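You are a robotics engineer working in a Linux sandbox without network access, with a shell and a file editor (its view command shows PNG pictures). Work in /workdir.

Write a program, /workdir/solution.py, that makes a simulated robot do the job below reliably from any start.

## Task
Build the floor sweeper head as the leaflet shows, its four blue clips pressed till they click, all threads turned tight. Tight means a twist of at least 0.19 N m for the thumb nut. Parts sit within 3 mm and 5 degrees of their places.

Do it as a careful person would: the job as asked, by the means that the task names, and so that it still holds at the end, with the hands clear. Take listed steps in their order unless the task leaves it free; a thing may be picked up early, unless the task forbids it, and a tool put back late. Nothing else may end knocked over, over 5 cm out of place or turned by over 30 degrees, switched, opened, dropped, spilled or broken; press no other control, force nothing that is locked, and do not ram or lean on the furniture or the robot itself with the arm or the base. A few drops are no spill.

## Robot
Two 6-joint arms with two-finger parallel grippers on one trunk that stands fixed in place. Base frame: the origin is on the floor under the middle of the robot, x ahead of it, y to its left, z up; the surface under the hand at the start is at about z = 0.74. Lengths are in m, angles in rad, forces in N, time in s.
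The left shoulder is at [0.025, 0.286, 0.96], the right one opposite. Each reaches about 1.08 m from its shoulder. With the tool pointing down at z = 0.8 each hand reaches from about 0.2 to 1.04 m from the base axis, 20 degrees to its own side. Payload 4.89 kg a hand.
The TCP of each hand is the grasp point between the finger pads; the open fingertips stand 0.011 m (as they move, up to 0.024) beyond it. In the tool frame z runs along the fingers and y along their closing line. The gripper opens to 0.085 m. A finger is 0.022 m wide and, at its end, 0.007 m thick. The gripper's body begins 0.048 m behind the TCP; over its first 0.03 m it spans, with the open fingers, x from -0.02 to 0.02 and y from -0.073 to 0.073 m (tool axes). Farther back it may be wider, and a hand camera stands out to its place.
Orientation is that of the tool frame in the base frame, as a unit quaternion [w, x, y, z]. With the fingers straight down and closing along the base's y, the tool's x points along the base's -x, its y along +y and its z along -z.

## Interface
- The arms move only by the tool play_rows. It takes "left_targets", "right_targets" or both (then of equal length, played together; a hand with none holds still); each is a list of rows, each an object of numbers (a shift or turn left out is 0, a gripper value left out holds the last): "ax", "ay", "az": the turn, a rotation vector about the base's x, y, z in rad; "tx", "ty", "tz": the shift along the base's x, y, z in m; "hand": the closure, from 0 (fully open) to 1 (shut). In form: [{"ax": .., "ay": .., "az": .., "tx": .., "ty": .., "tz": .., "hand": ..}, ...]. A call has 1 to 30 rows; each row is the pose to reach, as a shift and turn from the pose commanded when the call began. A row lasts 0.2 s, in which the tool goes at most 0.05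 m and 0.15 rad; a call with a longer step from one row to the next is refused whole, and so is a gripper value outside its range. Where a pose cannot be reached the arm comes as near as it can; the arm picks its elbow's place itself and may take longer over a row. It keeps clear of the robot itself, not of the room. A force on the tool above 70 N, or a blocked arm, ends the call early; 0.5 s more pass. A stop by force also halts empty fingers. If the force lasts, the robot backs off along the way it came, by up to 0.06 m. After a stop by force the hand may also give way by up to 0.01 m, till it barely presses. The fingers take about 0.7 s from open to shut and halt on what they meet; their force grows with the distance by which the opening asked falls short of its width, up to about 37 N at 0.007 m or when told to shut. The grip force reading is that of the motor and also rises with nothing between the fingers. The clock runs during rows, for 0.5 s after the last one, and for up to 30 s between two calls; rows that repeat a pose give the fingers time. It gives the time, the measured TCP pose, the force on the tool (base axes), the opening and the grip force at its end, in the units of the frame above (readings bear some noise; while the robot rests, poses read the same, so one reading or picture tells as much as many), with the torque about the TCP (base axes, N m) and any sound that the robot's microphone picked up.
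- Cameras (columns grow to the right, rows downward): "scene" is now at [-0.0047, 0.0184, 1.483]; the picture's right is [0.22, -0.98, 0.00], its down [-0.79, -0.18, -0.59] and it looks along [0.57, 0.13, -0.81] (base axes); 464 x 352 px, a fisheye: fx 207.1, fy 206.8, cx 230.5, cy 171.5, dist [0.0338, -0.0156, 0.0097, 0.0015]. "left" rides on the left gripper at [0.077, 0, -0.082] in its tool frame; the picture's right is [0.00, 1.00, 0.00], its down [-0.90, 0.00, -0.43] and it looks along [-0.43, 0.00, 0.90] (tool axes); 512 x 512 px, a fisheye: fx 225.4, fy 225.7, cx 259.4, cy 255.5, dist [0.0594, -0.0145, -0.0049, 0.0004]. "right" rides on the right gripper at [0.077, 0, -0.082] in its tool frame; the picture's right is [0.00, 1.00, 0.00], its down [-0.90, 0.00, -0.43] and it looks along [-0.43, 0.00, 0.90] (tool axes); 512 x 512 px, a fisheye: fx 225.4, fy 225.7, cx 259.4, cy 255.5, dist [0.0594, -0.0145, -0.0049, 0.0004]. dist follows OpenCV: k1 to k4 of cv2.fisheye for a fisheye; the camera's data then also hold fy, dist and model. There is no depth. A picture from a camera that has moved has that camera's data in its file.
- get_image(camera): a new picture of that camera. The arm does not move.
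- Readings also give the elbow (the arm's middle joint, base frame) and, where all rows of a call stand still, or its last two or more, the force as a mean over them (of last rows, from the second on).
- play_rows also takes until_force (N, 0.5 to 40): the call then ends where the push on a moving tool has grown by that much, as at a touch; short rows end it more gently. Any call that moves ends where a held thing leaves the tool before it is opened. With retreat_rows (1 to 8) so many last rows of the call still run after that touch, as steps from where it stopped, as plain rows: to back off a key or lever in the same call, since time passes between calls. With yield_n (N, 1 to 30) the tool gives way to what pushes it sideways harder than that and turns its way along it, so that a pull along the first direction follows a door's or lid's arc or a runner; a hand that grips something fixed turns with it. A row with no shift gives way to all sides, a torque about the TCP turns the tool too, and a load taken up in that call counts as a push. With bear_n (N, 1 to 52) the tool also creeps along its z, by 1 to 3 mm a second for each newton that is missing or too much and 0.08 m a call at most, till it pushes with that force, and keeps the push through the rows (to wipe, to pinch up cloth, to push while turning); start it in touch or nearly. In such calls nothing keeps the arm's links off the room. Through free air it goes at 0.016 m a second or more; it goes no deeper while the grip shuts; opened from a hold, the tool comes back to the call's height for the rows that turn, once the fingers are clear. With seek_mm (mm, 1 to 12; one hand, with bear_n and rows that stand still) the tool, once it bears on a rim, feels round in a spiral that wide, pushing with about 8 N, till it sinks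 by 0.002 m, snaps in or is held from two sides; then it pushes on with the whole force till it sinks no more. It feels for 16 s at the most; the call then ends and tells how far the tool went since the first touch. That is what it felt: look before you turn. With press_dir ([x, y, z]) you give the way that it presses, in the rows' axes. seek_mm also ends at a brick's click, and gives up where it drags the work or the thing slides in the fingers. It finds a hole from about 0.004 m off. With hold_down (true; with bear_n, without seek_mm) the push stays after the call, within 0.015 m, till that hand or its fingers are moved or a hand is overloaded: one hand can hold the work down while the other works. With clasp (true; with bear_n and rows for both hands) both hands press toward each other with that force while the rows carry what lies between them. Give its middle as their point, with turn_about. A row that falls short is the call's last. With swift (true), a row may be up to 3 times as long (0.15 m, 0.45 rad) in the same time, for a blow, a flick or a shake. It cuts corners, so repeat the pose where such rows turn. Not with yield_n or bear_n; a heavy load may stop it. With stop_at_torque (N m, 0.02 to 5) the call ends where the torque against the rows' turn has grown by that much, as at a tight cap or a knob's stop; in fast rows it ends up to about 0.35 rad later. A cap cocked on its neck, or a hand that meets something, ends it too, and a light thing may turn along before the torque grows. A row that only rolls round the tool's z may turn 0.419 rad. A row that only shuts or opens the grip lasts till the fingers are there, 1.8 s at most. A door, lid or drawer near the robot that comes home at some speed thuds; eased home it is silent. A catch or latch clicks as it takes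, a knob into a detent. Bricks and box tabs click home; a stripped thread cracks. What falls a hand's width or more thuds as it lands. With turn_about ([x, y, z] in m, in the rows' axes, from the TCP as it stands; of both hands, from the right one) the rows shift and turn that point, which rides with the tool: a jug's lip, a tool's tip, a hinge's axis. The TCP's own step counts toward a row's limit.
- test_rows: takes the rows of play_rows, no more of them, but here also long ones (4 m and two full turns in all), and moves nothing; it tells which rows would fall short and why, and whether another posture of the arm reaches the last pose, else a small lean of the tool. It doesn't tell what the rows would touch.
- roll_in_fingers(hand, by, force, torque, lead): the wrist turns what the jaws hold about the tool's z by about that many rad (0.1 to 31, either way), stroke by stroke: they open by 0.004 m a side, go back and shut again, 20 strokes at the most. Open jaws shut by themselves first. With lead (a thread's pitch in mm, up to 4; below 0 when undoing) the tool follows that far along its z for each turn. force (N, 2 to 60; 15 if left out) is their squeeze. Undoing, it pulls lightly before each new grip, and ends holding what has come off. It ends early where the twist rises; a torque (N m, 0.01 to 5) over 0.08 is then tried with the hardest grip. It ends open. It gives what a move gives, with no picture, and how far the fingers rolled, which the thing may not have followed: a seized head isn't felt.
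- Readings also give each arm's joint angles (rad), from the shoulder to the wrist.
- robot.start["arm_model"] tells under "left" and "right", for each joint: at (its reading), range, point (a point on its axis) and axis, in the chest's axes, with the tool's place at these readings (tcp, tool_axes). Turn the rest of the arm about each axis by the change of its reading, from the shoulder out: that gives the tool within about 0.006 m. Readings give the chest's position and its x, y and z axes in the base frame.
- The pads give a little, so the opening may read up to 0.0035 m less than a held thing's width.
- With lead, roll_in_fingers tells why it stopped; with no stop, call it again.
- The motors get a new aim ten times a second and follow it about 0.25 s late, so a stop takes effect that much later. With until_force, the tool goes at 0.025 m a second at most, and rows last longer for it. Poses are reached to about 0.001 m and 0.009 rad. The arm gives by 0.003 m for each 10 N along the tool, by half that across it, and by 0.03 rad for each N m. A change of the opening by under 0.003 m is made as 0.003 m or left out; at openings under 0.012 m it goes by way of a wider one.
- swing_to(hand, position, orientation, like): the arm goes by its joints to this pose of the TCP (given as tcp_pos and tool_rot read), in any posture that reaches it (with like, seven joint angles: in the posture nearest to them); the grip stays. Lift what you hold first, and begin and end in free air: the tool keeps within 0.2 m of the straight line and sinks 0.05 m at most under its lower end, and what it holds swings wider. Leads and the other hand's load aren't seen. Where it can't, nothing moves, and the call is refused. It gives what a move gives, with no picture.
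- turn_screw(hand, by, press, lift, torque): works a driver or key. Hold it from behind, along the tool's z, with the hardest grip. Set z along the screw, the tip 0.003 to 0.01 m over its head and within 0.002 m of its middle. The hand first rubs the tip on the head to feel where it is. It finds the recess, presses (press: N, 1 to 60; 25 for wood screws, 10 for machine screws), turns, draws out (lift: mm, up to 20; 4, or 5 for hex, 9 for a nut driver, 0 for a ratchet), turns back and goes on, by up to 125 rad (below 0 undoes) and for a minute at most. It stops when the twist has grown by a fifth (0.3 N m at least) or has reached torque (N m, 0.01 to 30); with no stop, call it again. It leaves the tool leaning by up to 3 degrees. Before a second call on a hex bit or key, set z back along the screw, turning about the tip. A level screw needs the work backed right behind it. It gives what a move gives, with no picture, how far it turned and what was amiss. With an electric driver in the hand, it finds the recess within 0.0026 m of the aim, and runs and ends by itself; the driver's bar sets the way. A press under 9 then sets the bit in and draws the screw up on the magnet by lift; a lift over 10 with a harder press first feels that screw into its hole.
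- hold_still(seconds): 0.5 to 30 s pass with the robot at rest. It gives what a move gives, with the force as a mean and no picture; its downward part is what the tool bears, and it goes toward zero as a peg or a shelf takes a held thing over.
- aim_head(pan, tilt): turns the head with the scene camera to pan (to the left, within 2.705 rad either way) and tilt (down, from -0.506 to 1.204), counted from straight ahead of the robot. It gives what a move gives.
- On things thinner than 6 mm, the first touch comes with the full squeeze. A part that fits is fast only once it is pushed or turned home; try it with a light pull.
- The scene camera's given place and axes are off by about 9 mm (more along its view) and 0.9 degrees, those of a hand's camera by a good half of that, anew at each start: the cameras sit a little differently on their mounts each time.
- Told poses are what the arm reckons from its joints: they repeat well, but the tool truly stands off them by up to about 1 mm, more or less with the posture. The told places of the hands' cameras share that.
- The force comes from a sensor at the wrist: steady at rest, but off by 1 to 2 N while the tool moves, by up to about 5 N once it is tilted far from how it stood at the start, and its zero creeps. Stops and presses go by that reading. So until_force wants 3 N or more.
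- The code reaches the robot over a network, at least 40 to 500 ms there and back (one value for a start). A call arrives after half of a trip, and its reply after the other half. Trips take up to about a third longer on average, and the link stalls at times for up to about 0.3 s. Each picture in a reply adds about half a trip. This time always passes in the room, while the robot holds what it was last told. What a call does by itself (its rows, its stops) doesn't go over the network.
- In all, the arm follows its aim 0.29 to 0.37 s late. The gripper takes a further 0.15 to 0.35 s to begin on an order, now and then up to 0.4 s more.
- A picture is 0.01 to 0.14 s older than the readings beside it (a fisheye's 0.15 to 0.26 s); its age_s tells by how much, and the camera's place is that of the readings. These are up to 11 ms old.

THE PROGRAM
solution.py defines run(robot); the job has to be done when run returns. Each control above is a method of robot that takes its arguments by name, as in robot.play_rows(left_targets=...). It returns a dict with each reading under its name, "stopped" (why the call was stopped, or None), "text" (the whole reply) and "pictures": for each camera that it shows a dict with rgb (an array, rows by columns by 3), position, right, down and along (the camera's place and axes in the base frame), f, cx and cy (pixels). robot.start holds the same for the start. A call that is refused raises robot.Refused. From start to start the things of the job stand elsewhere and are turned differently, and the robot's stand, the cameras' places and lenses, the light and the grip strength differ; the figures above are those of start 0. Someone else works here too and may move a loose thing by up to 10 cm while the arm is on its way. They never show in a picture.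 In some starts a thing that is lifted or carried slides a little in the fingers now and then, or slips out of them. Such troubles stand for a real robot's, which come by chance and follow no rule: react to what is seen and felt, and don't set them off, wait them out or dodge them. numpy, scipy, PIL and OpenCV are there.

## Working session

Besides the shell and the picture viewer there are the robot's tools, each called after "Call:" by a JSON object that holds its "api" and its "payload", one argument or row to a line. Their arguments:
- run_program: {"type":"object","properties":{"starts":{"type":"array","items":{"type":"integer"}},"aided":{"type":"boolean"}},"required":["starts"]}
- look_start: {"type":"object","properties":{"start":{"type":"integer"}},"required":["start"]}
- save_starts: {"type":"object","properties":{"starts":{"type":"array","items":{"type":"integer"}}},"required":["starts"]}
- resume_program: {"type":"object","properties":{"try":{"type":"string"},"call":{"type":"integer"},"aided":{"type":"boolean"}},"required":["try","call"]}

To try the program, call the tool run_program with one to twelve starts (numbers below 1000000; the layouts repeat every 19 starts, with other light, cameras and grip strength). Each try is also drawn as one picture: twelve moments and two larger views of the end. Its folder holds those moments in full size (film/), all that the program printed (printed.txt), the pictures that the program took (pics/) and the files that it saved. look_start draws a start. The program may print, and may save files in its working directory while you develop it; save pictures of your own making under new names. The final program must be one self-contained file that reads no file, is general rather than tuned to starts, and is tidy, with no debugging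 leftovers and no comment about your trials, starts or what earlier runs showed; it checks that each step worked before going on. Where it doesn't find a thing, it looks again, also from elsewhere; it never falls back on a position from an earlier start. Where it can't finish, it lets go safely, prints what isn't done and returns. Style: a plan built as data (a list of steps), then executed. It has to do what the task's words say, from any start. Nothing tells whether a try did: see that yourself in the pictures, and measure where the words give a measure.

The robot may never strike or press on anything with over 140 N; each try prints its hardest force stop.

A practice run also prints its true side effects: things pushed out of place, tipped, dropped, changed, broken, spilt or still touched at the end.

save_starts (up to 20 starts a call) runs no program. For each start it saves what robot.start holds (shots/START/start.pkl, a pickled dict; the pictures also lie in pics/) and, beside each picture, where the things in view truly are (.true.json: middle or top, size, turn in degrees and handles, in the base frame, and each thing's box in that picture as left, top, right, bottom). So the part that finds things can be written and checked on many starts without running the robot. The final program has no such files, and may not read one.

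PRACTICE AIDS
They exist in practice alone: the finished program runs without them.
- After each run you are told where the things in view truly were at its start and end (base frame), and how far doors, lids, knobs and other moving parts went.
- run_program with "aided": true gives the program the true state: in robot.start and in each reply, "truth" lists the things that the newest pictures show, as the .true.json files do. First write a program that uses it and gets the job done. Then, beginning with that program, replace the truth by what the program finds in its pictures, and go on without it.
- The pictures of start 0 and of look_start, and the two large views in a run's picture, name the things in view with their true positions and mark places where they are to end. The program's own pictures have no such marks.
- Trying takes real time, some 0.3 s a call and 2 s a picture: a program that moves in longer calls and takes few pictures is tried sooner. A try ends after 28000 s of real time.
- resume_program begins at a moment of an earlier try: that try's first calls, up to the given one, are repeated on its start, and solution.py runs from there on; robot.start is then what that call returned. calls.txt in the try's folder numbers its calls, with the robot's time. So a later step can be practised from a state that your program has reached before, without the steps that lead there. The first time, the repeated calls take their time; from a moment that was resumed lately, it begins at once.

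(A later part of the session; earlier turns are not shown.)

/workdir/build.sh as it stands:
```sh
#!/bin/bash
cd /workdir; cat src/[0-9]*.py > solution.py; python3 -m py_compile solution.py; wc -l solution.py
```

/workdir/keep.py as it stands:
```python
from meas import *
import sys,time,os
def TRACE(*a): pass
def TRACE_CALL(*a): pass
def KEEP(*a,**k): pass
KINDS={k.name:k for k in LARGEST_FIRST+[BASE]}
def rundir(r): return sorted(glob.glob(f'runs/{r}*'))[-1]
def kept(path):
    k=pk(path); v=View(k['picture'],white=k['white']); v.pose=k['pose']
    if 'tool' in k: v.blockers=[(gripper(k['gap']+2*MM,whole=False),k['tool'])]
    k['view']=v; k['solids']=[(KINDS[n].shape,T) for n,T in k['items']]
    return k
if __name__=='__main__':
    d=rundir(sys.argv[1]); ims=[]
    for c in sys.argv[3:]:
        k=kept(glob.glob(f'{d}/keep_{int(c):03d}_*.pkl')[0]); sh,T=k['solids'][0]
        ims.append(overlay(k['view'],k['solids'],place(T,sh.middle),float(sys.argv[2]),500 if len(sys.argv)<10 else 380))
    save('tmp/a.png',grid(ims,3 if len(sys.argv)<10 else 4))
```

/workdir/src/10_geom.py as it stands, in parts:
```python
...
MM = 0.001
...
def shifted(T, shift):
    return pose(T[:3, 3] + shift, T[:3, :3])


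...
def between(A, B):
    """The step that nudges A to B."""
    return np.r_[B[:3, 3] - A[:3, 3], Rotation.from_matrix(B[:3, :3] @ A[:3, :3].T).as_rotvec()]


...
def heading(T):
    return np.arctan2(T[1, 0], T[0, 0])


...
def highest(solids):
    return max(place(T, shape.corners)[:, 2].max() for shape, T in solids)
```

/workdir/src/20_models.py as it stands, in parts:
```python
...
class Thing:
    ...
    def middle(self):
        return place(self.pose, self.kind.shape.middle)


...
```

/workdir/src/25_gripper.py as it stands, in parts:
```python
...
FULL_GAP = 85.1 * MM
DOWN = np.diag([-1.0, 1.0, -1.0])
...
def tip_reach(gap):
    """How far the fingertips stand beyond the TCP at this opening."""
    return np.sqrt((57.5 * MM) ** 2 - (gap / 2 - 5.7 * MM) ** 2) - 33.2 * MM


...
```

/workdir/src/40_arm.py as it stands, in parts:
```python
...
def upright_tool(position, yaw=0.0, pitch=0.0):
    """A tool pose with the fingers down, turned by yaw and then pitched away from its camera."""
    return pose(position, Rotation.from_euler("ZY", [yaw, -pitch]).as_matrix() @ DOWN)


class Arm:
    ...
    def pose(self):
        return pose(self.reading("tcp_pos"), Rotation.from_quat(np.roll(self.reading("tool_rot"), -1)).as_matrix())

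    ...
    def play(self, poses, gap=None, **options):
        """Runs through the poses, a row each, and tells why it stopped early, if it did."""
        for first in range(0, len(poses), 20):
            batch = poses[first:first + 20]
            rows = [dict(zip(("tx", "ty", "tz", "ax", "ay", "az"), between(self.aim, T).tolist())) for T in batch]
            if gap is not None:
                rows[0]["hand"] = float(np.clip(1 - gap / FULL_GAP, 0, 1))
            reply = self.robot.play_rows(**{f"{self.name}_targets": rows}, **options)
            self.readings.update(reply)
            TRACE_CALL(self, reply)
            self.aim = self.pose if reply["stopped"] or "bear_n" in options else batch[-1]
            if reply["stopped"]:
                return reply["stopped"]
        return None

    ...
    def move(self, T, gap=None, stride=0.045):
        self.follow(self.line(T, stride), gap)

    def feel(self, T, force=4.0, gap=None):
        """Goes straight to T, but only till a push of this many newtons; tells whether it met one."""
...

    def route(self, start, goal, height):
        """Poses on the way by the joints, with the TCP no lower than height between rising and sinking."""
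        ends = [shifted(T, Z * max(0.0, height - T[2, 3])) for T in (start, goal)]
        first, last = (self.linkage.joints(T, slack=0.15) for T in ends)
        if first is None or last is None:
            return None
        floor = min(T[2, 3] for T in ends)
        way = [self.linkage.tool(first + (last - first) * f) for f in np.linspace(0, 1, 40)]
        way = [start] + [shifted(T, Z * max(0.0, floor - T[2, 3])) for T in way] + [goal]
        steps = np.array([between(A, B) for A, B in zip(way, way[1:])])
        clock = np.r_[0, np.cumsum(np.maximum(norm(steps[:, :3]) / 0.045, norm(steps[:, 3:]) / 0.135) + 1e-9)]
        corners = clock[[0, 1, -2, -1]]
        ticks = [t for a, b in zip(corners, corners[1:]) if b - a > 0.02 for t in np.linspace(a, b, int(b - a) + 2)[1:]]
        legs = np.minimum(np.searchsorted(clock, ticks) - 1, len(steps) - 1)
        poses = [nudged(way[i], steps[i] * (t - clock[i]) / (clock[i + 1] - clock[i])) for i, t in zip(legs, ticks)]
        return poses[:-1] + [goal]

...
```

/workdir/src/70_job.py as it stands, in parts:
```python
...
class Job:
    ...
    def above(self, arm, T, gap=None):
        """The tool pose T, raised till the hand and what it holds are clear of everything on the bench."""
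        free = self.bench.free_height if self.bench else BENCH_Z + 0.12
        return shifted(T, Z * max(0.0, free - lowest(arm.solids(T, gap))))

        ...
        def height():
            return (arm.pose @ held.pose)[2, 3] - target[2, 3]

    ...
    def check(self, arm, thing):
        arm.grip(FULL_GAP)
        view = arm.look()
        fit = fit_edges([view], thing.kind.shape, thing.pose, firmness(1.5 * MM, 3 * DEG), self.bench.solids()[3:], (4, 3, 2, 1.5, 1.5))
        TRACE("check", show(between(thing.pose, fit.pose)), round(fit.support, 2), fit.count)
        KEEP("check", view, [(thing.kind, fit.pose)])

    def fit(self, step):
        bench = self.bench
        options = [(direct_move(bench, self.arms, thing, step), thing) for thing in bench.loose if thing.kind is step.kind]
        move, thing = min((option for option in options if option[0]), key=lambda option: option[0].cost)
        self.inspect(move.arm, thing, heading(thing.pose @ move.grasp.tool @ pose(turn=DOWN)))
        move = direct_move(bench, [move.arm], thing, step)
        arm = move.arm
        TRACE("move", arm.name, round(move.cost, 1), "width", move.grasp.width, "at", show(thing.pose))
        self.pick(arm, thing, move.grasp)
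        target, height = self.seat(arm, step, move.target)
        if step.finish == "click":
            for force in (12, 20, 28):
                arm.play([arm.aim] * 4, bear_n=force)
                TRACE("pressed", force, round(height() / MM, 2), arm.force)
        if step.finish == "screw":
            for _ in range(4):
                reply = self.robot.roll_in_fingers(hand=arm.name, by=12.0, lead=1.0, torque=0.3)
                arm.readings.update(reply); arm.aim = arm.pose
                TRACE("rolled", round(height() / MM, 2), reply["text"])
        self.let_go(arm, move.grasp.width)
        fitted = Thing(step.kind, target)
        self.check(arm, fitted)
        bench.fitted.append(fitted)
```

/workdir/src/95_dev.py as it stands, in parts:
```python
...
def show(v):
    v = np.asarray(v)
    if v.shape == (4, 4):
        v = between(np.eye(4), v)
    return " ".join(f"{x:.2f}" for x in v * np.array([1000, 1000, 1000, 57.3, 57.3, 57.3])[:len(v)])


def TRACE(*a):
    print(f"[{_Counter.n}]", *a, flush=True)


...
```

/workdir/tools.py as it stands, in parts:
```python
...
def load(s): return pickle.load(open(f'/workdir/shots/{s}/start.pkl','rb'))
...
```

```bash
cd /workdir && ls runs && tail -60 runs/008_start17/replies.txt | cut -c1-400
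```

```text
002_start17
003_start17
004_start17
005_start0
005_start1
006_start11
006_start13
006_start14
006_start17
006_start3
006_start4
006_start8
006_start9
007_start17
008_start17
right_tcp_pos: [0.6074, 0.175, 0.8029]
right_tool_rot: [0.007, -0.707, 0.707, 0.003]
right_force: [-3.4, -0.6, 27.8]
right_mean force: [-3.3, -0.15, 25.42]
right_moment: [0.1, 0.07, 0.01]
right_finger_gap: 0.0288
right_grip_force: 35.5
right_joint angles: [0.658, 0.932, 0.0, 1.087, 2.033, 1.564, -0.913]
right_elbow: [0.3261, -0.2061, 1.2132]
right joints allow a turn about the tool's z of: [3.84, -2.094]
chest position: [-0.0003, -0.0, 0.96]
chest axes: [[1.0, 0.0, 0.0006], [0.0, 1.0, 0.0002], [-0.0006, -0.0002, 1.0]]
head pan, tilt: [0.068, 0.862]
heard: snap
--- 172 play_rows {}
t: 336.1
left_tcp_pos: [0.4205, 0.4995, 0.9994]
left_tool_rot: [-0.001, -0.001, 1.0, -0.001]
left_force: [0.0, -0.3, 0.5]
left_mean force: [0.04, -0.11, 0.51]
left_moment: [0.07, 0.04, 0.02]
left_finger_gap: 0.0851
left_grip_force: 0.2
left_joint angles: [-0.59, -0.305, 0.0, 2.197, 1.89, 1.571, -0.588]
left_elbow: [-0.0421, 0.343, 1.365]
right_tcp_pos: [0.6084, 0.1751, 0.8029]
right_tool_rot: [0.007, -0.707, 0.707, 0.003]
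right_force: [-1.0, -0.6, -0.2]
right_mean force: [-0.78, -0.41, 0.25]
right_moment: [0.07, -0.17, 0.01]
right_finger_gap: 0.0337
right_grip_force: 0.1
right_joint angles: [0.658, 0.932, 0.0, 1.087, 2.033, 1.564, -0.915]
right_elbow: [0.326, -0.206, 1.2139]
right joints allow a turn about the tool's z of: [3.84, -2.094]
chest position: [0.0002, 0.0001, 0.96]
chest axes: [[1.0, 0.0, 0.0], [0.0, 1.0, 0.0], [0.0, 0.0, 1.0]]
head pan, tilt: [0.068, 0.862]
--- 173 play_rows {}
t: 337.5
left_tcp_pos: [0.4205, 0.4994, 0.9994]
left_tool_rot: [-0.001, -0.001, 1.0, -0.001]
left_force: [-0.4, 0.3, 0.8]
left_moment: [-0.03, -0.03, 0.01]
left_finger_gap: 0.0851
left_grip_force: 0.2
left_joint angles: [-0.59, -0.305, 0.0, 2.197, 1.89, 1.571, -0.588]
left_elbow: [-0.0421, 0.343, 1.365]
right_tcp_pos: [0.6072, 0.1729, 0.8417]
right_tool_rot: [0.001, -0.707, 0.707, 0.002]
right_force: [-0.6, -0.1, -0.3]
right_moment: [0.02, -0.07, 0.0]
right_finger_gap: 0.0337
right_grip_force: 0.1
right_joint angles: [0.658, 0.89, 0.0, 1.056, 1.948, 1.566, -0.915]
right_elbow: [0.317, -0.2131, 1.2272]
right joints allow a turn about the tool's z of: [3.84, -2.094]
chest position: [0.0002, 0.0001, 0.96]
chest axes: [[1.0, 0.0, 0.0], [0.0, 1.0, 0.0], [0.0, 0.0, 1.0]]
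head pan, tilt: [0.068, 0.862]
```

```bash
cd /workdir && grep -v "^left\|^chest\|^head\|joint\|elbow" runs/008_start17/replies.txt | sed -n '/--- 167/,$p' | cut -c1-600; cat runs/008_start17/calls.txt | tail -8; grep -l "bear_n" runs/*/solution.py
```

```text
--- 167 play_rows {}
t: 327.7
right_tcp_pos: [0.6069, 0.1731, 0.8146]
right_tool_rot: [-0.001, 0.707, -0.707, 0.0]
right_force: [-1.0, -0.1, 0.2]
right_moment: [0.03, -0.15, 0.01]
right_finger_gap: 0.0288
right_grip_force: 35.4
--- 168 play_rows {'until_force': 5}
t: 329.2
right_tcp_pos: [0.607, 0.173, 0.8045]
right_tool_rot: [0.002, -0.707, 0.707, 0.001]
right_force: [-0.2, -0.4, 1.0]
right_moment: [0.04, -0.05, 0.01]
right_finger_gap: 0.0288
right_grip_force: 34.7
stopped in row 1 (right hand): the force on the tool changed by as much as was asked; the commanded pose now lies on the row's line, as far along as the tool got
--- 169 play_rows {'bear_n': 12}
t: 330.7
right_tcp_pos: [0.6074, 0.1745, 0.8043]
right_tool_rot: [0.006, -0.707, 0.707, 0.002]
right_force: [-1.7, 0.1, 12.4]
right_mean force: [-1.56, -0.31, 10.4]
right_moment: [0.1, -0.1, 0.01]
right_finger_gap: 0.0288
right_grip_force: 35.6
--- 170 play_rows {'bear_n': 20}
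t: 332.3
right_tcp_pos: [0.6079, 0.1746, 0.8042]
right_tool_rot: [0.006, -0.707, 0.707, 0.001]
right_force: [-2.1, -1.4, 18.6]
right_mean force: [-2.63, -0.64, 18.4]
right_moment: [0.09, -0.01, 0.01]
right_finger_gap: 0.0288
right_grip_force: 35.2
--- 171 play_rows {'bear_n': 28}
t: 333.9
right_tcp_pos: [0.6074, 0.175, 0.8029]
right_tool_rot: [0.007, -0.707, 0.707, 0.003]
right_force: [-3.4, -0.6, 27.8]
right_mean force: [-3.3, -0.15, 25.42]
right_moment: [0.1, 0.07, 0.01]
right_finger_gap: 0.0288
right_grip_force: 35.5
heard: snap
--- 172 play_rows {}
t: 336.1
right_tcp_pos: [0.6084, 0.1751, 0.8029]
right_tool_rot: [0.007, -0.707, 0.707, 0.003]
right_force: [-1.0, -0.6, -0.2]
right_mean force: [-0.78, -0.41, 0.25]
right_moment: [0.07, -0.17, 0.01]
right_finger_gap: 0.0337
right_grip_force: 0.1
--- 173 play_rows {}
t: 337.5
right_tcp_pos: [0.6072, 0.1729, 0.8417]
right_tool_rot: [0.001, -0.707, 0.707, 0.002]
right_force: [-0.6, -0.1, -0.3]
right_moment: [0.02, -0.07, 0.0]
right_finger_gap: 0.0337
right_grip_force: 0.1
166 326.5 s get_image
167 327.7 s play_rows
168 329.2 s play_rows
169 330.7 s play_rows
170 332.3 s play_rows
171 333.9 s play_rows
172 336.1 s play_rows
173 337.5 s play_rows
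runs/004_start17/solution.py
runs/007_start17/solution.py
runs/008_start17/solution.py
```

```bash
cd /workdir && python - <<'E'
p='src/40_arm.py'; s=open(p).read()
s=s.replace('''    def route(self''','''    def press(self, force):
        """Pushes along the fingers for a moment, and tells what was heard."""
        self.play([self.aim] * 4, bear_n=force)
        self.aim = self.pose @ pose(force * 0.5 * MM * Z)
        return self.readings["heard"] or ""

    def route(self''')
s=s.replace("            self.readings.update(reply)\n","            self.readings.update({\"heard\": None, **reply})\n")
open(p,'w').write(s)
p='src/70_job.py'; s=open(p).read()
s=s.replace('''        if step.finish == "click":
            for force in (12, 20, 28):
                arm.play([arm.aim] * 4, bear_n=force)
                TRACE("pressed", force, round(height() / MM, 2), arm.force)
''','')
s=s.replace('''        self.check(arm, fitted)
''','''        self.check(arm, fitted)
        if step.finish == "click":
            self.click(arm, fitted)
''')
s=s.replace('''    def fit(self, step):''','''    def click(self, arm, clip):
        """Presses on a clip with the shut fingertips till it snaps."""
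        top = np.r_[clip.middle[:2], highest([clip.solid]) + tip_reach(0.0)]
        T = upright_tool(top, heading(arm.aim @ pose(turn=DOWN)))
        arm.move(self.above(arm, T, 0.0), 0.0)
        arm.move(shifted(T, 8 * MM * Z))
        arm.feel(shifted(T, -3 * MM * Z))
        TRACE("touched", show(between(T, arm.pose)))
        for force in (16, 20, 24, 28, 36):
            heard = arm.press(force)
            TRACE("pressed", force, show(between(T, arm.pose)), arm.force, heard)
            if "snap" in heard:
                break
        arm.move(self.above(arm, arm.aim, FULL_GAP))
        self.check(arm, clip)

    def fit(self, step):''')
open(p,'w').write(s)
E
echo '{"stop": 18, "state": "/workdir/runs/007_start17/state_06.pkl"}' > dev.json; ./build.sh
```

```text
1335 solution.py
```

Call:
{"api": "resume_program", "payload": {
  "try": "007_start17",
  "call": 154
}}

```text
start 17: the program ran to its end; ended at 1061 s after 256 calls; force stops 0; side effects: none; picture: runs/009_start17/film.png
truly, at the start (base frame, m): bearing block middle [0.571, 0.274, 0.763], turned -89.0 degrees; bearing block middle [0.467, 0.267, 0.763], turned -104.0 degrees; bearing block middle [0.506, 0.348, 0.763], turned -80.0 degrees; bearing block middle [0.473, 0.4, 0.763], turned -19.0 degrees; brush roller middle [0.506, -0.141, 0.77], turned -90.0 degrees; roller comb middle [0.641, -0.141, 0.765], turned -90.0 degrees; dust box middle [0.746, 0.134, 0.764], turned -90.0 degrees; brush roller middle [0.576, -0.141, 0.77], turned -90.0 degrees; roller comb middle [0.686, -0.141, 0.765], turned -90.0 degrees; dust box middle [0.731, 0.013, 0.764], turned 109.0 degrees; sweeper hood middle [0.729, 0.481, 0.777], turned 103.0 degrees; pole bracket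 middle [0.686, 0.269, 0.774], turned 0.0 degrees; bearing clip middle [0.471, -0.303, 0.758], turned 52.0 degrees; bearing clip middle [0.674, -0.331, 0.758], turned 132.0 degrees; bearing clip middle [0.626, -0.244, 0.758], turned 46.0 degrees; bearing clip middle [0.769, -0.259, 0.758], turned 139.0 degrees
truly, at the end (base frame, m): sweeper hood middle [0.58, 0.096, 0.783], turned -90.0 degrees; pole bracket middle [0.579, 0.096, 0.835], turned -90.0 degrees; thumb nut middle [0.579, 0.041, 0.828], turned -4.0 degrees; thumb nut middle [0.579, 0.151, 0.827], turned -18.0 degrees; sweeper frame middle [0.579, 0.096, 0.791], turned -90.0 degrees; sweeper kit board middle [0.63, 0.095, 0.757], turned -90.0 degrees; sweeper leaflet middle [0.914, 0.084, 0.873], turned -86.0 degrees

left_joint angles: [-0.59, -0.311, 0.0, 2.199, 1.892, 1.569, -0.59]
left_elbow: [-0.0443, 0.3419, 1.3651]
right_tcp_pos: [0.5809, 0.0397, 0.8567]
right_tool_rot: [-0.01, 0.724, 0.69, -0.005]
right_force: [-0.2, -0.2, -0.3]
right_mean force: [-0.49, -0.04, -0.34]
right_moment: [0.01, -0.04, -0.01]
right_finger_gap: 0.0361
right_grip_force: 0.2
right_joint angles: [0.522, 0.627, 0.0, 1.491, 2.105, 1.553, 2.142]
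right_elbow: [0.273, -0.289, 1.3042]
chest position: [0.0, 0.0, 0.96]
chest axes: [[1.0, 0.0, 0.0], [0.0, 1.0, 0.0], [0.0, 0.0, 1.0]]
head pan, tilt: [0.068, 0.862]
fingers rolled: 12.008
strokes: 5
[405] rolled 12.15 t: 1054.2
left_tcp_pos: [0.42, 0.4995, 1.0004]
left_tool_rot: [0.002, 0.0, 1.0, 0.001]
left_force: [1.2, -0.3, 0.5]
left_mean force: [1.08, -0.5, 0.46]
left_moment: [0.04, 0.17, 0.01]
left_finger_gap: 0.0851
left_grip_force: 0.1
left_joint angles: [-0.59, -0.311, 0.0, 2.199, 1.892, 1.569, -0.59]
left_elbow: [-0.0443, 0.3419, 1.3651]
right_tcp_pos: [0.5827, 0.0381, 0.8594]
right_tool_rot: [-0.014, -0.484, 0.875, 0.012]
right_force: [-0.2, 0.0, -0.1]
right_mean force: [-0.24, 0.23, 0.4]
right_moment: [-0.03, 0.0, 0.02]
right_finger_gap: 0.0
right_grip_force: 28.4
right_joint angles: [0.517, 0.63, 0.0, 1.475, 2.077, 1.546, -0.494]
right_elbow: [0.2739, -0.29, 1.3039]
chest position: [0.0, 0.0, 0.96]
chest axes: [[1.0, 0.0, 0.0], [0.0, 1.0, 0.0], [0.0, 0.0, 1.0]]
head pan, tilt: [0.068, 0.862]
fingers rolled: 6.807
strokes: 3
stopped: the grip shut on nothing
[406] rolled 12.15 t: 1056.4
left_tcp_pos: [0.42, 0.4995, 1.0004]
left_tool_rot: [0.002, 0.0, 1.0, 0.001]
left_force: [1.1, -0.6, 0.5]
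left_mean force: [1.09, -0.53, 0.47]
left_moment: [0.08, 0.16, 0.01]
left_finger_gap: 0.0851
left_grip_force: 0.0
left_joint angles: [-0.59, -0.311, 0.0, 2.199, 1.892, 1.569, -0.59]
left_elbow: [-0.0443, 0.3419, 1.3651]
right_tcp_pos: [0.5827, 0.0381, 0.8594]
right_tool_rot: [-0.014, -0.484, 0.875, 0.012]
right_force: [0.0, 0.1, 0.1]
right_mean force: [-0.26, 0.01, -0.02]
right_moment: [-0.03, 0.0, 0.02]
right_finger_gap: 0.0
right_grip_force: 29.1
right_joint angles: [0.517, 0.63, 0.0, 1.475, 2.077, 1.546, -0.494]
right_elbow: [0.2739, -0.29, 1.3039]
chest position: [0.0, 0.0, 0.96]
chest axes: [[1.0, 0.0, 0.0], [0.0, 1.0, 0.0], [0.0, 0.0, 1.0]]
head pan, tilt: [0.068, 0.862]
fingers rolled: 0.0
strokes: 0
stopped: the jaws are shut, and hold nothing
[410] check -1.10 -0.20 -0.14 0.25 -1.68 -0.06 0.34 78
[410] == state 18 at call 410, t 1061.0, cpu 28
```

```bash
cd /workdir; grep -v "^left_\|^right_\|^chest\|^head" runs/009_start17/printed.txt | cut -c1-240
```

```text
[158] inspect bearing clip moved 0.34 0.21 -1.53 (1.22, [(100, 0.68, 2), (61, 0.34, 1), (56, 0.37, 1), (28, 0.26, -2)]) 0.68
[158] move right 0.7 width 0.029 at 674.08 -331.79 750.31 -1.03 0.23 42.37
[164] sight: part -0.87 -0.32 2.23 0.01 2.98 -0.01 0.59 108 chassis -0.41 0.13 0.01 -0.02 0.03 -0.05 0.47 1034
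[166] sight: part 0.07 0.08 -0.22 -0.01 -0.08 0.03 0.39 125 chassis -0.52 0.39 0.16 -0.03 0.05 -0.08 0.49 689
[168] inserted: height -0.26 lateral -0.05 0.68 -0.26 0.10 -0.08 0.20 [-0.4  0.2  2.7]
[172] check 0.11 0.75 -0.27 -1.47 -0.34 -0.35 0.62 106
[175] touched -0.13 0.10 1.75 -0.16 0.32 0.02
[176] pressed 16 0.47 0.50 1.15 -0.08 0.08 0.10 [-3.1 -1.4 16. ] 
[177] pressed 20 0.57 0.60 1.05 0.08 -0.08 0.10 [-2.7 -1.1 20. ] 
[178]    reply: None {'heard': 'snap'}
[178] pressed 24 0.47 0.70 -0.05 -0.16 -0.00 0.10 [-6.1 -4.6 25.7] snap
[181] check 0.37 0.53 -0.70 -1.88 -0.08 0.04 0.59 102
[181] == state 7 at call 181, t 346.8, cpu 3
[185] inspect bearing clip moved -0.35 -0.47 -0.99 (1.23, [(109, 0.66, 2), (57, 0.36, 1), (54, 0.32, 1), (27, 0.26, -2)]) 0.66
[185] move right 0.8 width 0.029 at 471.11 -303.09 750.51 0.63 -2.47 142.76
[190] sight: part -3.76 -0.21 3.90 0.04 -0.00 -0.04 0.35 125 chassis -0.04 -0.00 -0.16 0.00 0.22 -0.04 0.47 1084
[192] sight: part 0.29 -0.06 -0.55 0.03 0.16 -0.03 0.37 125 chassis -0.10 0.52 0.03 -0.02 0.17 -0.02 0.48 798
[194] inserted: height -2.06 lateral -0.15 0.33 -2.06 0.33 -0.07 0.22 [-0.4  0.1  0. ]
[198] check 0.20 -1.73 -1.36 1.49 -0.47 -0.12 0.69 81
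[201] touched 0.09 -0.14 0.56 -0.08 -0.08 0.11
[202] pressed 16 0.39 0.06 0.26 -0.08 -0.24 0.11 [-3.3 -3.3 16.2] 
[203] pressed 20 0.49 0.16 0.16 -0.08 -0.24 0.11 [-4.8 -3.8 20.5] 
[204] pressed 24 0.59 0.36 0.16 -0.08 -0.24 0.11 [-5.9 -4.8 24.7] 
[205] pressed 28 0.59 0.66 -0.14 -0.08 -0.41 0.11 [-4.5 -5.  28.1] 
[206] pressed 36 0.69 0.86 -0.24 -0.08 -0.57 0.11 [-5.6 -6.7 36. ] 
[209] check 0.63 -1.49 -1.76 0.08 -0.40 0.02 0.64 87
[209] == state 8 at call 209, t 394.2, cpu 5
[213] inspect bearing clip moved -0.28 -0.01 -0.38 (1.21, [(102, 0.68, 2), (54, 0.36, 1), (53, 0.32, 1), (27, 0.26, -2)]) 0.68
[213] move right 0.8 width 0.029 at 769.44 -259.45 749.67 -0.90 -0.43 48.76
[219] sight: part -0.35 0.12 0.09 0.00 -0.99 0.00 0.32 124 chassis -0.58 0.34 0.10 -0.04 0.08 -0.07 0.48 717
[221] sight: part -0.52 -0.03 0.15 0.03 -0.34 -0.02 0.34 124 chassis -0.74 0.82 0.34 -0.03 0.05 -0.03 0.54 376
[223] inserted: height 0.82 lateral 0.46 0.94 0.82 0.20 -0.19 -0.06 [-1.1 -0.4  0.7]
[227] check 0.80 0.39 -0.23 -0.90 0.25 -0.02 0.67 103
[230] touched 0.07 0.26 1.49 -0.08 0.24 0.49
[231] pressed 16 0.47 0.66 0.99 -0.08 0.08 0.49 [-3.2 -0.7 14.7] 
[232]    reply: None {'heard': 'snap'}
[232] pressed 20 0.07 0.56 -0.11 0.00 0.16 0.49 [-5.7 -0.3 19.8] snap
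[235] check 0.47 0.48 -0.78 -0.28 0.41 0.04 0.67 100
[235] == state 9 at call 235, t 439.3, cpu 7
[239] inspect bearing clip moved -0.37 0.14 -0.35 (1.21, [(108, 0.66, 2), (67, 0.39, 1), (55, 0.32, 1), (30, 0.26, -2)]) 0.66
[239] move right 0.8 width 0.029 at 626.41 -244.05 750.25 0.37 -1.36 137.03
[244] sight: part -1.83 -0.07 2.36 -0.00 0.54 0.00 0.35 125 chassis -0.10 0.28 -0.27 -0.00 0.03 -0.07 0.47 757
[246] sight: part -0.45 -0.11 -0.03 0.02 -0.14 -0.01 0.35 125 chassis -0.28 1.12 -0.15 -0.01 0.05 -0.11 0.52 413
[248] inserted: height -0.4 lateral -0.09 -0.49 -0.40 0.08 0.15 -0.07 [-0.6 -0.4  0.9]
[252] check 0.21 -1.22 -0.20 0.86 -0.64 -0.26 0.68 110
[255] touched 0.42 -0.09 1.95 0.00 0.00 -0.03
[256] pressed 16 0.72 0.21 1.45 -0.00 -0.16 0.05 [-1.8 -1.9 14.9] 
[257]    reply: None {'heard': 'snap'}
[257] pressed 20 0.52 2.11 0.45 0.40 -0.24 -0.03 [-2.7  2.3 18. ] snap
[260] check 0.35 0.10 -0.99 -1.00 0.13 0.11 0.69 102
[260] == state 10 at call 260, t 482.1, cpu 9
[264] inspect roller comb moved 0.78 0.32 -1.95 (1.11, [(121, 0.5, 2), (55, 0.29, -2)]) 0.5
[264] move right 4.2 width 0.008 at 685.70 -141.19 751.09 -0.73 0.36 -0.20
[269] sight: part 0.20 -0.12 0.57 0.01 -0.56 -0.43 0.49 171 chassis -0.25 0.48 0.22 0.01 0.07 -0.03 0.48 876
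[271] sight: part 0.35 0.06 -0.14 0.01 0.57 -0.03 0.52 171 chassis -0.30 0.49 0.03 0.02 0.07 -0.01 0.46 684
[273] inserted: height 3.65 lateral -0.40 0.01 3.65 -0.17 0.14 0.04 [-3.   0.  -0.1]
[277] check 0.50 -0.41 0.26 -0.42 -0.46 0.05 0.84 171
[277] == state 11 at call 277, t 513.4, cpu 13
[281] inspect roller comb moved -2.37 -0.59 -0.85 (1.09, [(133, 0.53, 2), (56, 0.29, -2)]) 0.53
[281] move right 4.2 width 0.008 at 641.10 -140.85 750.25 -0.67 0.64 179.89
[286] sight: part -0.33 0.08 1.34 -0.01 -0.98 -0.37 0.41 171 chassis 0.26 0.62 -0.29 0.04 -0.07 -0.09 0.44 693
[288] sight: part 0.19 -0.56 -0.34 0.03 -0.07 0.20 0.62 114 chassis 0.19 0.84 0.10 -0.04 0.00 -0.08 0.46 584
[290] inserted: height 4.21 lateral 0.18 0.41 4.21 -0.09 -0.03 0.07 [-0.7 -0.7 -0.3]
[294] check -0.26 -0.00 -0.51 0.10 0.28 -0.20 0.85 171
[294] == state 12 at call 294, t 543.5, cpu 15
[298] inspect dust box moved -0.30 0.19 0.02 (0.87, [(217, 0.56, 2), (127, 0.68, 0), (126, 0.68, -2), (121, 0.54, 0)]) 0.56
[298] move right 1.0 width 0.0029 at 731.41 12.88 750.33 0.52 -0.67 18.55
[304] sight: part 0.84 0.07 -0.13 0.04 -0.16 -0.09 0.62 190 chassis -0.19 0.48 0.25 -0.05 0.08 -0.10 0.51 726
[306] sight: part 0.08 -0.22 -0.11 -0.04 0.21 -0.11 0.58 186 chassis -0.07 0.29 0.08 -0.08 -0.03 -0.04 0.35 315
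[308] inserted: height 0.74 lateral -0.14 -0.33 0.74 0.03 0.08 0.06 [-0.5  0.1  0.7]
[312] check 0.31 -0.89 1.31 -0.34 0.34 -0.10 0.71 248
[312] == state 13 at call 312, t 579.8, cpu 18
[317] inspect dust box moved -0.14 0.16 0.81 (0.88, [(251, 0.62, 2), (132, 0.7, 0), (132, 0.7, -2), (122, 0.54, 0)]) 0.62
[317] move left 1.0 width 0.0029 at 745.96 133.74 749.39 0.19 -0.44 -0.03
[322] sight: part 0.06 -0.64 -0.86 -0.23 0.10 -0.01 0.76 166 chassis -0.53 0.73 0.00 0.01 -0.02 -0.15 0.51 522
[324] sight: part -0.23 0.35 -0.03 -0.02 -0.21 0.12 0.77 176 chassis 0.15 0.48 0.13 -0.02 0.03 -0.12 0.43 325
[326] inserted: height 0.27 lateral 0.40 0.15 0.27 -0.03 -0.01 0.15 [0.9 0.  2. ]
[330] check 0.21 0.20 0.23 0.48 -0.30 0.16 0.8 287
[330] == state 14 at call 330, t 615.8, cpu 21
[334] inspect hood moved 0.12 -0.43 -0.34 (0.95, [(226, 0.66, 2), (226, 0.66, 2)]) 0.66
[334] move left 0.2 width 0.031 at 727.89 479.76 748.55 -2.58 2.41 12.73
[341] sight: part -0.59 0.11 -0.04 -0.15 -0.15 -0.08 0.66 200 chassis 0.00 0.00 0.00 0.00 0.00 0.00 0.0 0
[343] sight: part -0.13 -0.36 -0.10 0.19 -0.04 0.05 0.67 200 chassis 0.00 0.00 0.00 0.00 0.00 0.00 0.0 0
[345] inserted: height 0.71 lateral 0.35 -0.28 0.71 0.05 0.12 0.17 [ 0.4  0.1 -0.7]
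[349] check 0.38 -0.01 0.07 0.06 -0.06 0.12 0.71 204
[349] == state 15 at call 349, t 651.3, cpu 23
[354] inspect pole bracket moved -0.08 -0.12 0.39 (0.92, [(200, 0.62, 2), (-19, 0.14, -2)]) 0.62
[354] move left 2.5 width 0.026000000000000002 at 685.93 269.02 750.89 -0.32 -0.76 89.87
[359] sight: part -1.13 -0.13 -0.15 0.04 -0.50 -0.16 0.48 165 chassis 0.00 0.00 0.00 0.00 0.00 0.00 0.0 0
[361] sight: part -0.12 0.00 0.08 0.06 -0.02 -0.04 0.48 165 chassis 0.00 0.00 0.00 0.00 0.00 0.00 0.0 0
[363] inserted: height 1.22 lateral 0.39 -0.29 1.22 -0.44 0.02 -0.31 [ 0.3 -0.3  0.7]
[367] check 0.14 0.18 1.04 -0.77 -0.07 -0.54 0.7 162
[367] == state 16 at call 367, t 684.6, cpu 25
[372] inspect thumb nut moved -0.54 0.29 0.10 (1.19, [(83, 0.59, 2), (73, 0.61, -2)]) 0.59
[372] move right 0.2 width 0.0257 at 794.66 -195.26 749.27 0.47 -1.78 15.86
[377] sight: part 1.50 -0.01 -3.07 -0.00 -1.30 -0.00 0.2 107 chassis 0.26 0.44 -0.06 -0.01 0.01 -0.00 0.46 60
[379] sight: part -0.45 -0.21 0.04 -0.01 0.31 -0.01 0.27 104 chassis -0.34 -0.21 0.00 0.01 -0.01 -0.01 0.23 30
[381] inserted: height 10.14 lateral -0.22 -0.20 10.14 0.19 -0.03 0.01 [ 0.1 -0.4  0.6]
[382] rolled 8.02 t: 758.5
fingers rolled: 12.008
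strokes: 5
[383] rolled 6.25 t: 809.7
fingers rolled: 12.008
strokes: 5
[384] rolled 4.26 t: 861.9
fingers rolled: 12.008
strokes: 5
[385] rolled 4.06 t: 887.7
fingers rolled: 2.548
strokes: 3
stopped: the twist at the wrist rose to the torque asked for
[389] check 1.01 1.21 1.00 -0.61 1.06 0.07 0.49 107
[389] == state 17 at call 389, t 891.8, cpu 27
[393] inspect thumb nut moved -0.35 -0.38 -0.26 (1.19, [(85, 0.6, 2), (74, 0.61, -2)]) 0.6
[393] move right -0.4 width 0.0257 at 596.69 -316.02 749.58 -0.77 -1.73 68.86
[398] sight: part -2.06 -0.07 1.42 0.00 -0.35 -0.00 0.32 99 chassis -0.32 0.36 -0.01 -0.01 -0.01 -0.01 0.39 30
[400] sight: part -0.60 -0.15 0.05 0.00 -0.11 0.00 0.29 98 chassis 0.00 0.00 0.00 0.00 0.00 0.00 0.0 0
[402] inserted: height 12.86 lateral 0.51 -0.18 12.86 0.02 -0.23 0.32 [0.1 0.1 0.1]
[403] rolled 11.34 t: 970.3
fingers rolled: 12.008
strokes: 6
[404] rolled 9.47 t: 1013.0
fingers rolled: 12.008
strokes: 5
[405] rolled 12.15 t: 1054.2
fingers rolled: 6.807
strokes: 3
stopped: the grip shut on nothing
[406] rolled 12.15 t: 1056.4
fingers rolled: 0.0
strokes: 0
stopped: the jaws are shut, and hold nothing
[410] check -1.10 -0.20 -0.14 0.25 -1.68 -0.06 0.34 78
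[410] == state 18 at call 410, t 1061.0, cpu 28
```

View /workdir/runs/009_start17/film.png

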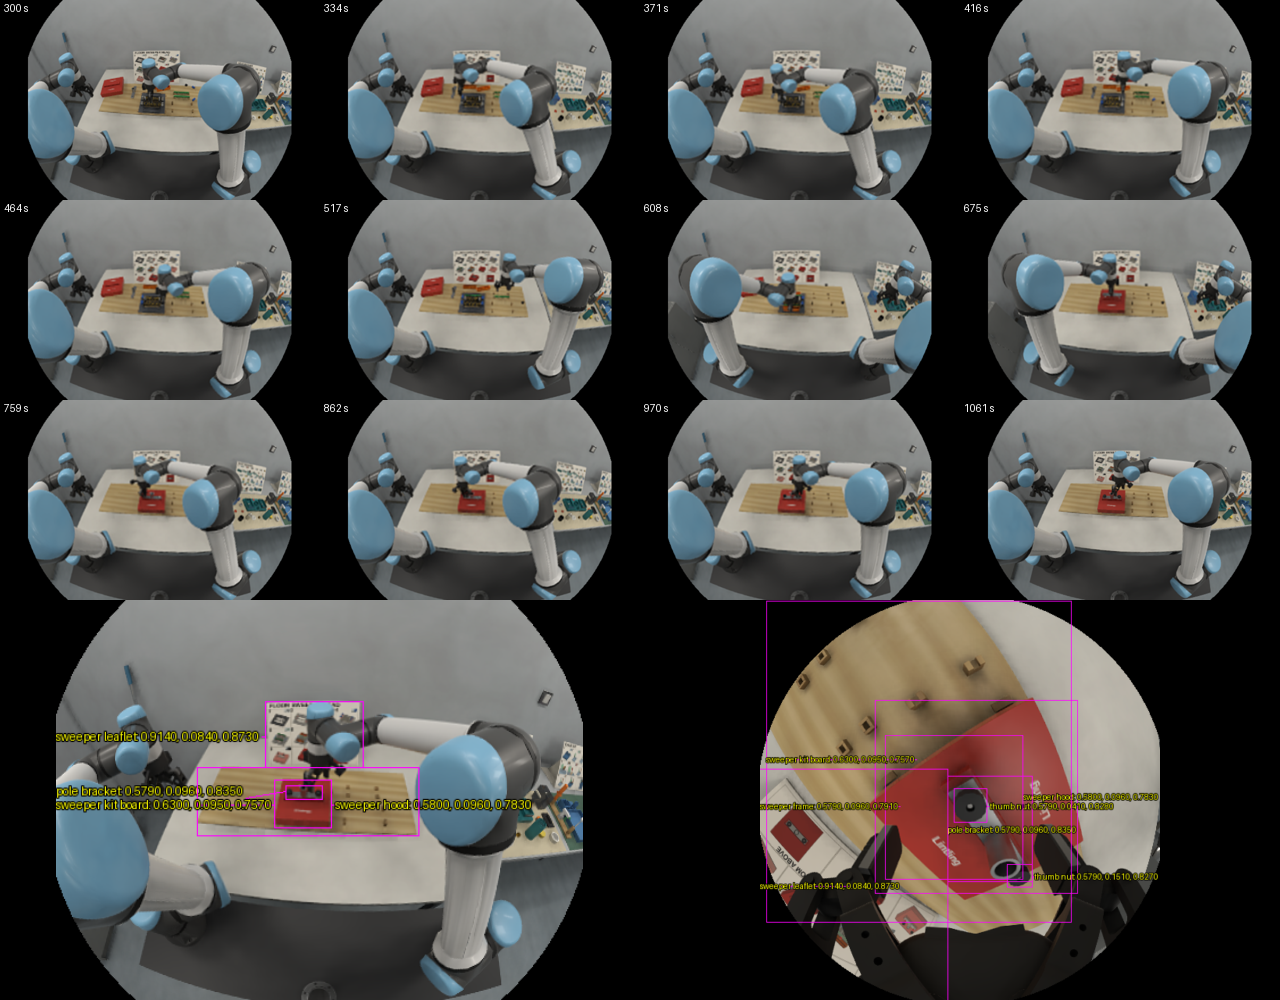

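```bash
cd /workdir && grep -n "heard\|^stopped" runs/009_start17/replies.txt | cut -c1-120 | head -60; grep -h -A12 '"thumb nut"' shots/*/*scene*.true.json shots/*/pics/*scene*.true.json 2>/dev/null | tr -d ' \n' | cut -c1-700; echo; python keep.py 009 0.06 164 166 172 181 190 192 198 209 244 246 252 260
```

```text
369:stopped in row 1 (right hand): the force on the tool changed by as much as was asked; the commanded pose now lies on
442:heard: snap
837:stopped in row 1 (right hand): the force on the tool changed by as much as was asked; the commanded pose now lies on
1238:stopped in row 1 (right hand): the force on the tool changed by as much as was asked; the commanded pose now lies o
1377:stopped in row 1 (right hand): the force on the tool changed by as much as was asked; the commanded pose now lies o
1426:heard: snap
1683:stopped in row 1 (right hand): the force on the tool changed by as much as was asked; the commanded pose now lies o
1822:stopped in row 1 (right hand): the force on the tool changed by as much as was asked; the commanded pose now lies o
1871:heard: snap
2710:stopped in row 1 (right hand): the force on the tool changed by as much as was asked; the commanded pose now lies o
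3013:stopped in row 1 (left hand): the force on the tool changed by as much as was asked; the commanded pose now lies on
3338:stopped in row 2 (left hand): the force on the tool changed by as much as was asked; the commanded pose now lies on
3641:stopped in row 1 (left hand): the force on the tool changed by as much as was asked; the commanded pose now lies on
3944:stopped in row 1 (right hand): the force on the tool changed by as much as was asked; the commanded pose now lies o
4045:stopped: the twist at the wrist rose to the torque asked for
4326:stopped in row 1 (right hand): the force on the tool changed by as much as was asked; the commanded pose now lies o
4402:stopped: the grip shut on nothing
4428:stopped: the jaws are shut, and hold nothing
```

View /workdir/tmp/a.png

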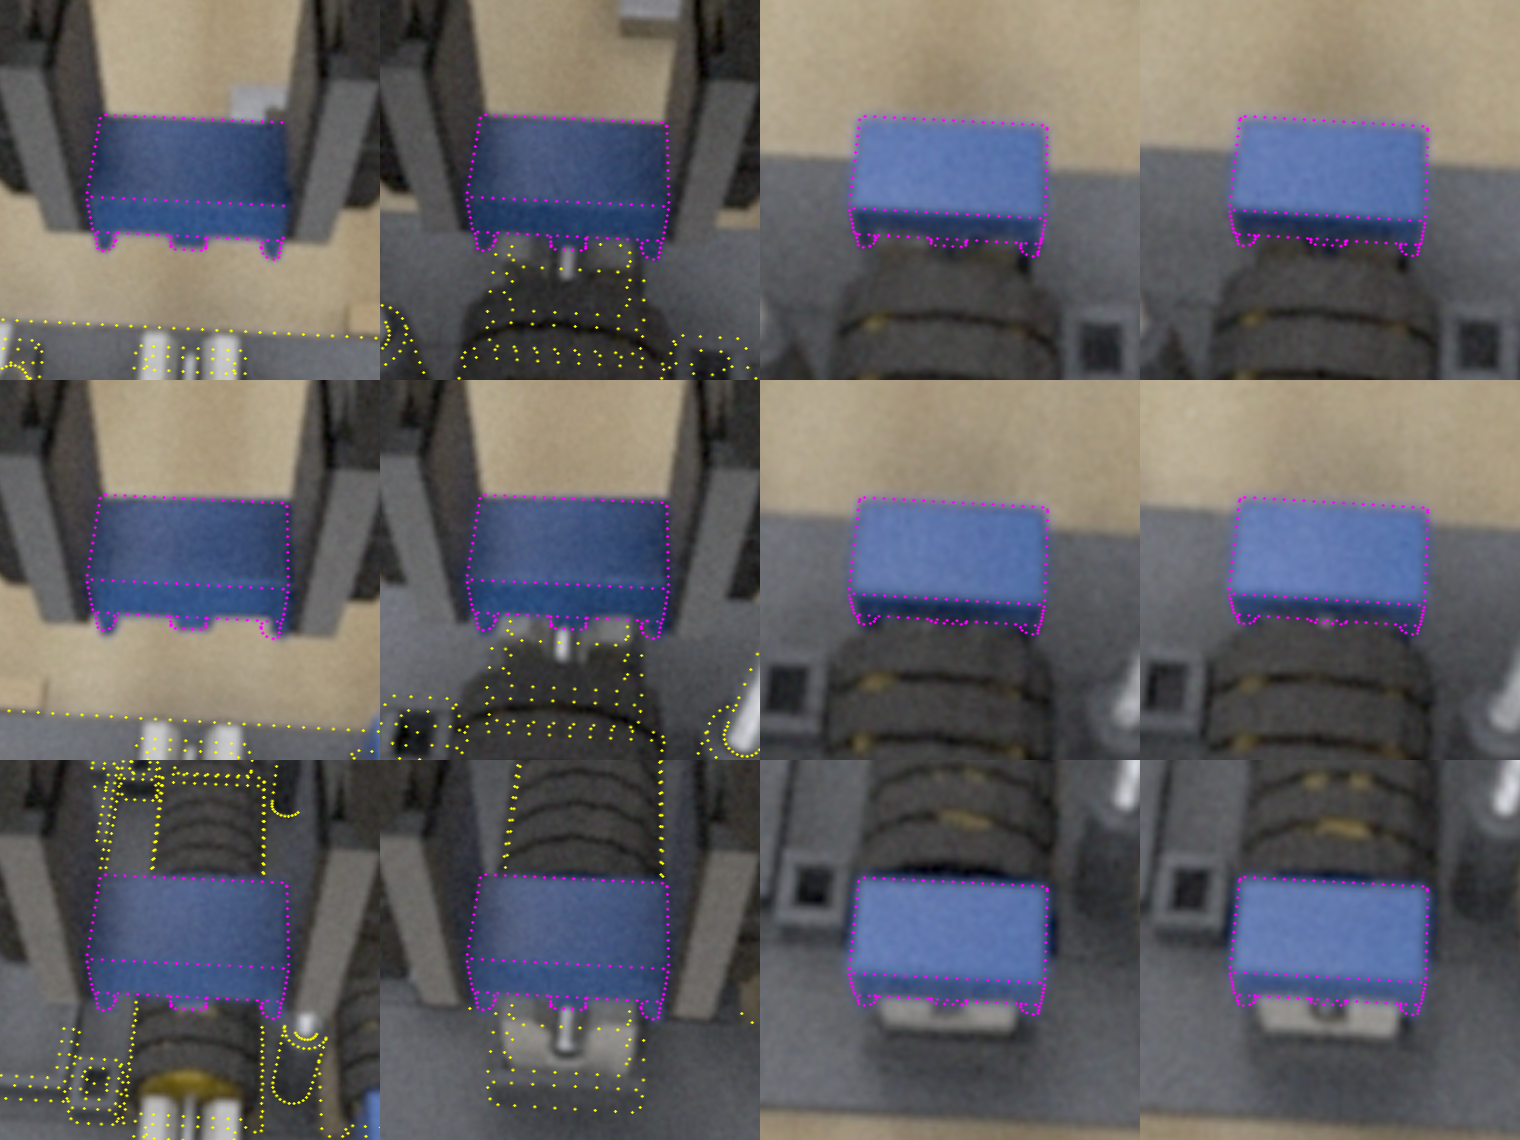

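```bash
cd /workdir && python - <<'E'
import json,glob
seen=0
for f in sorted(glob.glob('shots/*/**/*.true.json',recursive=True)):
    d=json.load(open(f))
    items=d if isinstance(d,list) else d.get('things',d)
    for t in (items if isinstance(items,list) else items.values()):
        if isinstance(t,dict) and any('nut' in str(v) for v in t.values()):
            print(f,t); seen+=1
    if seen>3: break
E
grep -v "^left\|^chest\|^head\|joint\|elbow" runs/009_start17/replies.txt | sed -n '/--- 375 /,/--- 387 /p;/--- 402 /,/--- 406 /p' | cut -c1-200 | grep -v tool_rot; python keep.py 009 0.08 377 379 389 398 400 410
```

```text
--- 375 play_rows {}
t: 706.5
right_tcp_pos: [0.7933, -0.1955, 0.7785]
right_force: [-1.0, -0.2, 0.1]
right_mean force: [-0.77, -0.16, 0.1]
right_moment: [0.03, -0.15, 0.02]
right_finger_gap: 0.0255
right_grip_force: 35.4
--- 376 play_rows {}
t: 710.1
right_tcp_pos: [0.5802, 0.1483, 0.9009]
right_force: [-0.4, -0.5, -0.4]
right_moment: [0.06, -0.09, 0.01]
right_finger_gap: 0.0255
right_grip_force: 35.0
--- 377 get_image {'camera': 'right'}
taken
--- 378 play_rows {'until_force': 4.0}
t: 712.9
right_tcp_pos: [0.5824, 0.1504, 0.8618]
right_force: [-0.4, -0.6, 0.3]
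right_moment: [0.1, -0.06, 0.01]
right_finger_gap: 0.0255
right_grip_force: 35.1
--- 379 get_image {'camera': 'right'}
taken
--- 380 play_rows {}
t: 714.5
right_tcp_pos: [0.5815, 0.1494, 0.8607]
right_force: [-0.4, -0.3, -0.4]
right_moment: [0.05, -0.04, 0.02]
right_finger_gap: 0.0255
right_grip_force: 35.1
--- 381 play_rows {'until_force': 5}
t: 715.9
right_tcp_pos: [0.5813, 0.1494, 0.8532]
right_force: [0.1, -0.4, 0.6]
right_moment: [0.08, 0.0, 0.02]
right_finger_gap: 0.0255
right_grip_force: 34.7
stopped in row 1 (right hand): the force on the tool changed by as much as was asked; the commanded pose now lies on the row's line, as far along as the tool got
--- 382 roll_in_fingers {'hand': 'right', 'by': 12.0, 'lead': 1.0, 'torque': 0.3}
t: 758.5
right_tcp_pos: [0.5821, 0.15, 0.8511]
right_force: [-0.4, -0.4, 0.1]
right_mean force: [-0.31, -0.27, -0.06]
right_moment: [0.03, -0.07, 0.0]
right_finger_gap: 0.0385
right_grip_force: 0.0
fingers rolled: 12.008
strokes: 5
--- 383 roll_in_fingers {'hand': 'right', 'by': 12.0, 'lead': 1.0, 'torque': 0.3}
t: 809.7
right_tcp_pos: [0.5814, 0.1495, 0.8493]
right_force: [-0.5, 0.0, 0.1]
right_mean force: [-0.71, 0.48, -0.23]
right_moment: [-0.01, -0.05, 0.0]
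right_finger_gap: 0.0372
right_grip_force: 0.0
fingers rolled: 12.008
strokes: 5
--- 384 roll_in_fingers {'hand': 'right', 'by': 12.0, 'lead': 1.0, 'torque': 0.3}
t: 861.9
right_tcp_pos: [0.5819, 0.1493, 0.8473]
right_force: [-0.7, 0.2, -0.5]
right_mean force: [-0.7, 0.51, -0.69]
right_moment: [-0.05, -0.09, -0.01]
right_finger_gap: 0.0372
right_grip_force: 0.1
fingers rolled: 12.008
strokes: 5
--- 385 roll_in_fingers {'hand': 'right', 'by': 12.0, 'lead': 1.0, 'torque': 0.3}
t: 887.7
right_tcp_pos: [0.5819, 0.1498, 0.8471]
right_force: [0.1, 0.1, -0.2]
right_mean force: [0.1, 0.19, -0.05]
right_moment: [-0.05, 0.02, 0.0]
right_finger_gap: 0.0361
right_grip_force: 0.0
fingers rolled: 2.548
strokes: 3
stopped: the twist at the wrist rose to the torque asked for
--- 386 play_rows {}
t: 888.8
right_tcp_pos: [0.5818, 0.1498, 0.8471]
right_force: [0.2, 0.2, -0.3]
right_mean force: [0.13, 0.11, -0.05]
right_moment: [-0.06, 0.02, 0.0]
right_finger_gap: 0.0312
right_grip_force: 0.2
--- 387 play_rows {}
--- 402 play_rows {'until_force': 5}
t: 917.4
right_tcp_pos: [0.5795, 0.038, 0.8601]
right_force: [0.1, 0.1, 0.1]
right_moment: [0.02, -0.03, 0.01]
right_finger_gap: 0.0255
right_grip_force: 28.2
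stopped in row 1 (right hand): the force on the tool changed by as much as was asked; the commanded pose now lies on the row's line, as far along as the tool got
--- 403 roll_in_fingers {'hand': 'right', 'by': 12.0, 'lead': 1.0, 'torque': 0.3}
t: 970.3
right_tcp_pos: [0.5806, 0.0389, 0.8586]
right_force: [-0.4, -0.1, -0.3]
right_mean force: [-0.56, 0.08, -0.41]
right_moment: [0.01, -0.04, 0.0]
right_finger_gap: 0.0381
right_grip_force: 0.1
fingers rolled: 12.008
strokes: 6
--- 404 roll_in_fingers {'hand': 'right', 'by': 12.0, 'lead': 1.0, 'torque': 0.3}
t: 1013.0
right_tcp_pos: [0.5809, 0.0397, 0.8567]
right_force: [-0.2, -0.2, -0.3]
right_mean force: [-0.49, -0.04, -0.34]
right_moment: [0.01, -0.04, -0.01]
right_finger_gap: 0.0361
right_grip_force: 0.2
fingers rolled: 12.008
strokes: 5
--- 405 roll_in_fingers {'hand': 'right', 'by': 12.0, 'lead': 1.0, 'torque': 0.3}
t: 1054.2
right_tcp_pos: [0.5827, 0.0381, 0.8594]
right_force: [-0.2, 0.0, -0.1]
right_mean force: [-0.24, 0.23, 0.4]
right_moment: [-0.03, 0.0, 0.02]
right_finger_gap: 0.0
right_grip_force: 28.4
fingers rolled: 6.807
strokes: 3
stopped: the grip shut on nothing
--- 406 roll_in_fingers {'hand': 'right', 'by': 12.0, 'lead': 1.0, 'torque': 0.3}
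```

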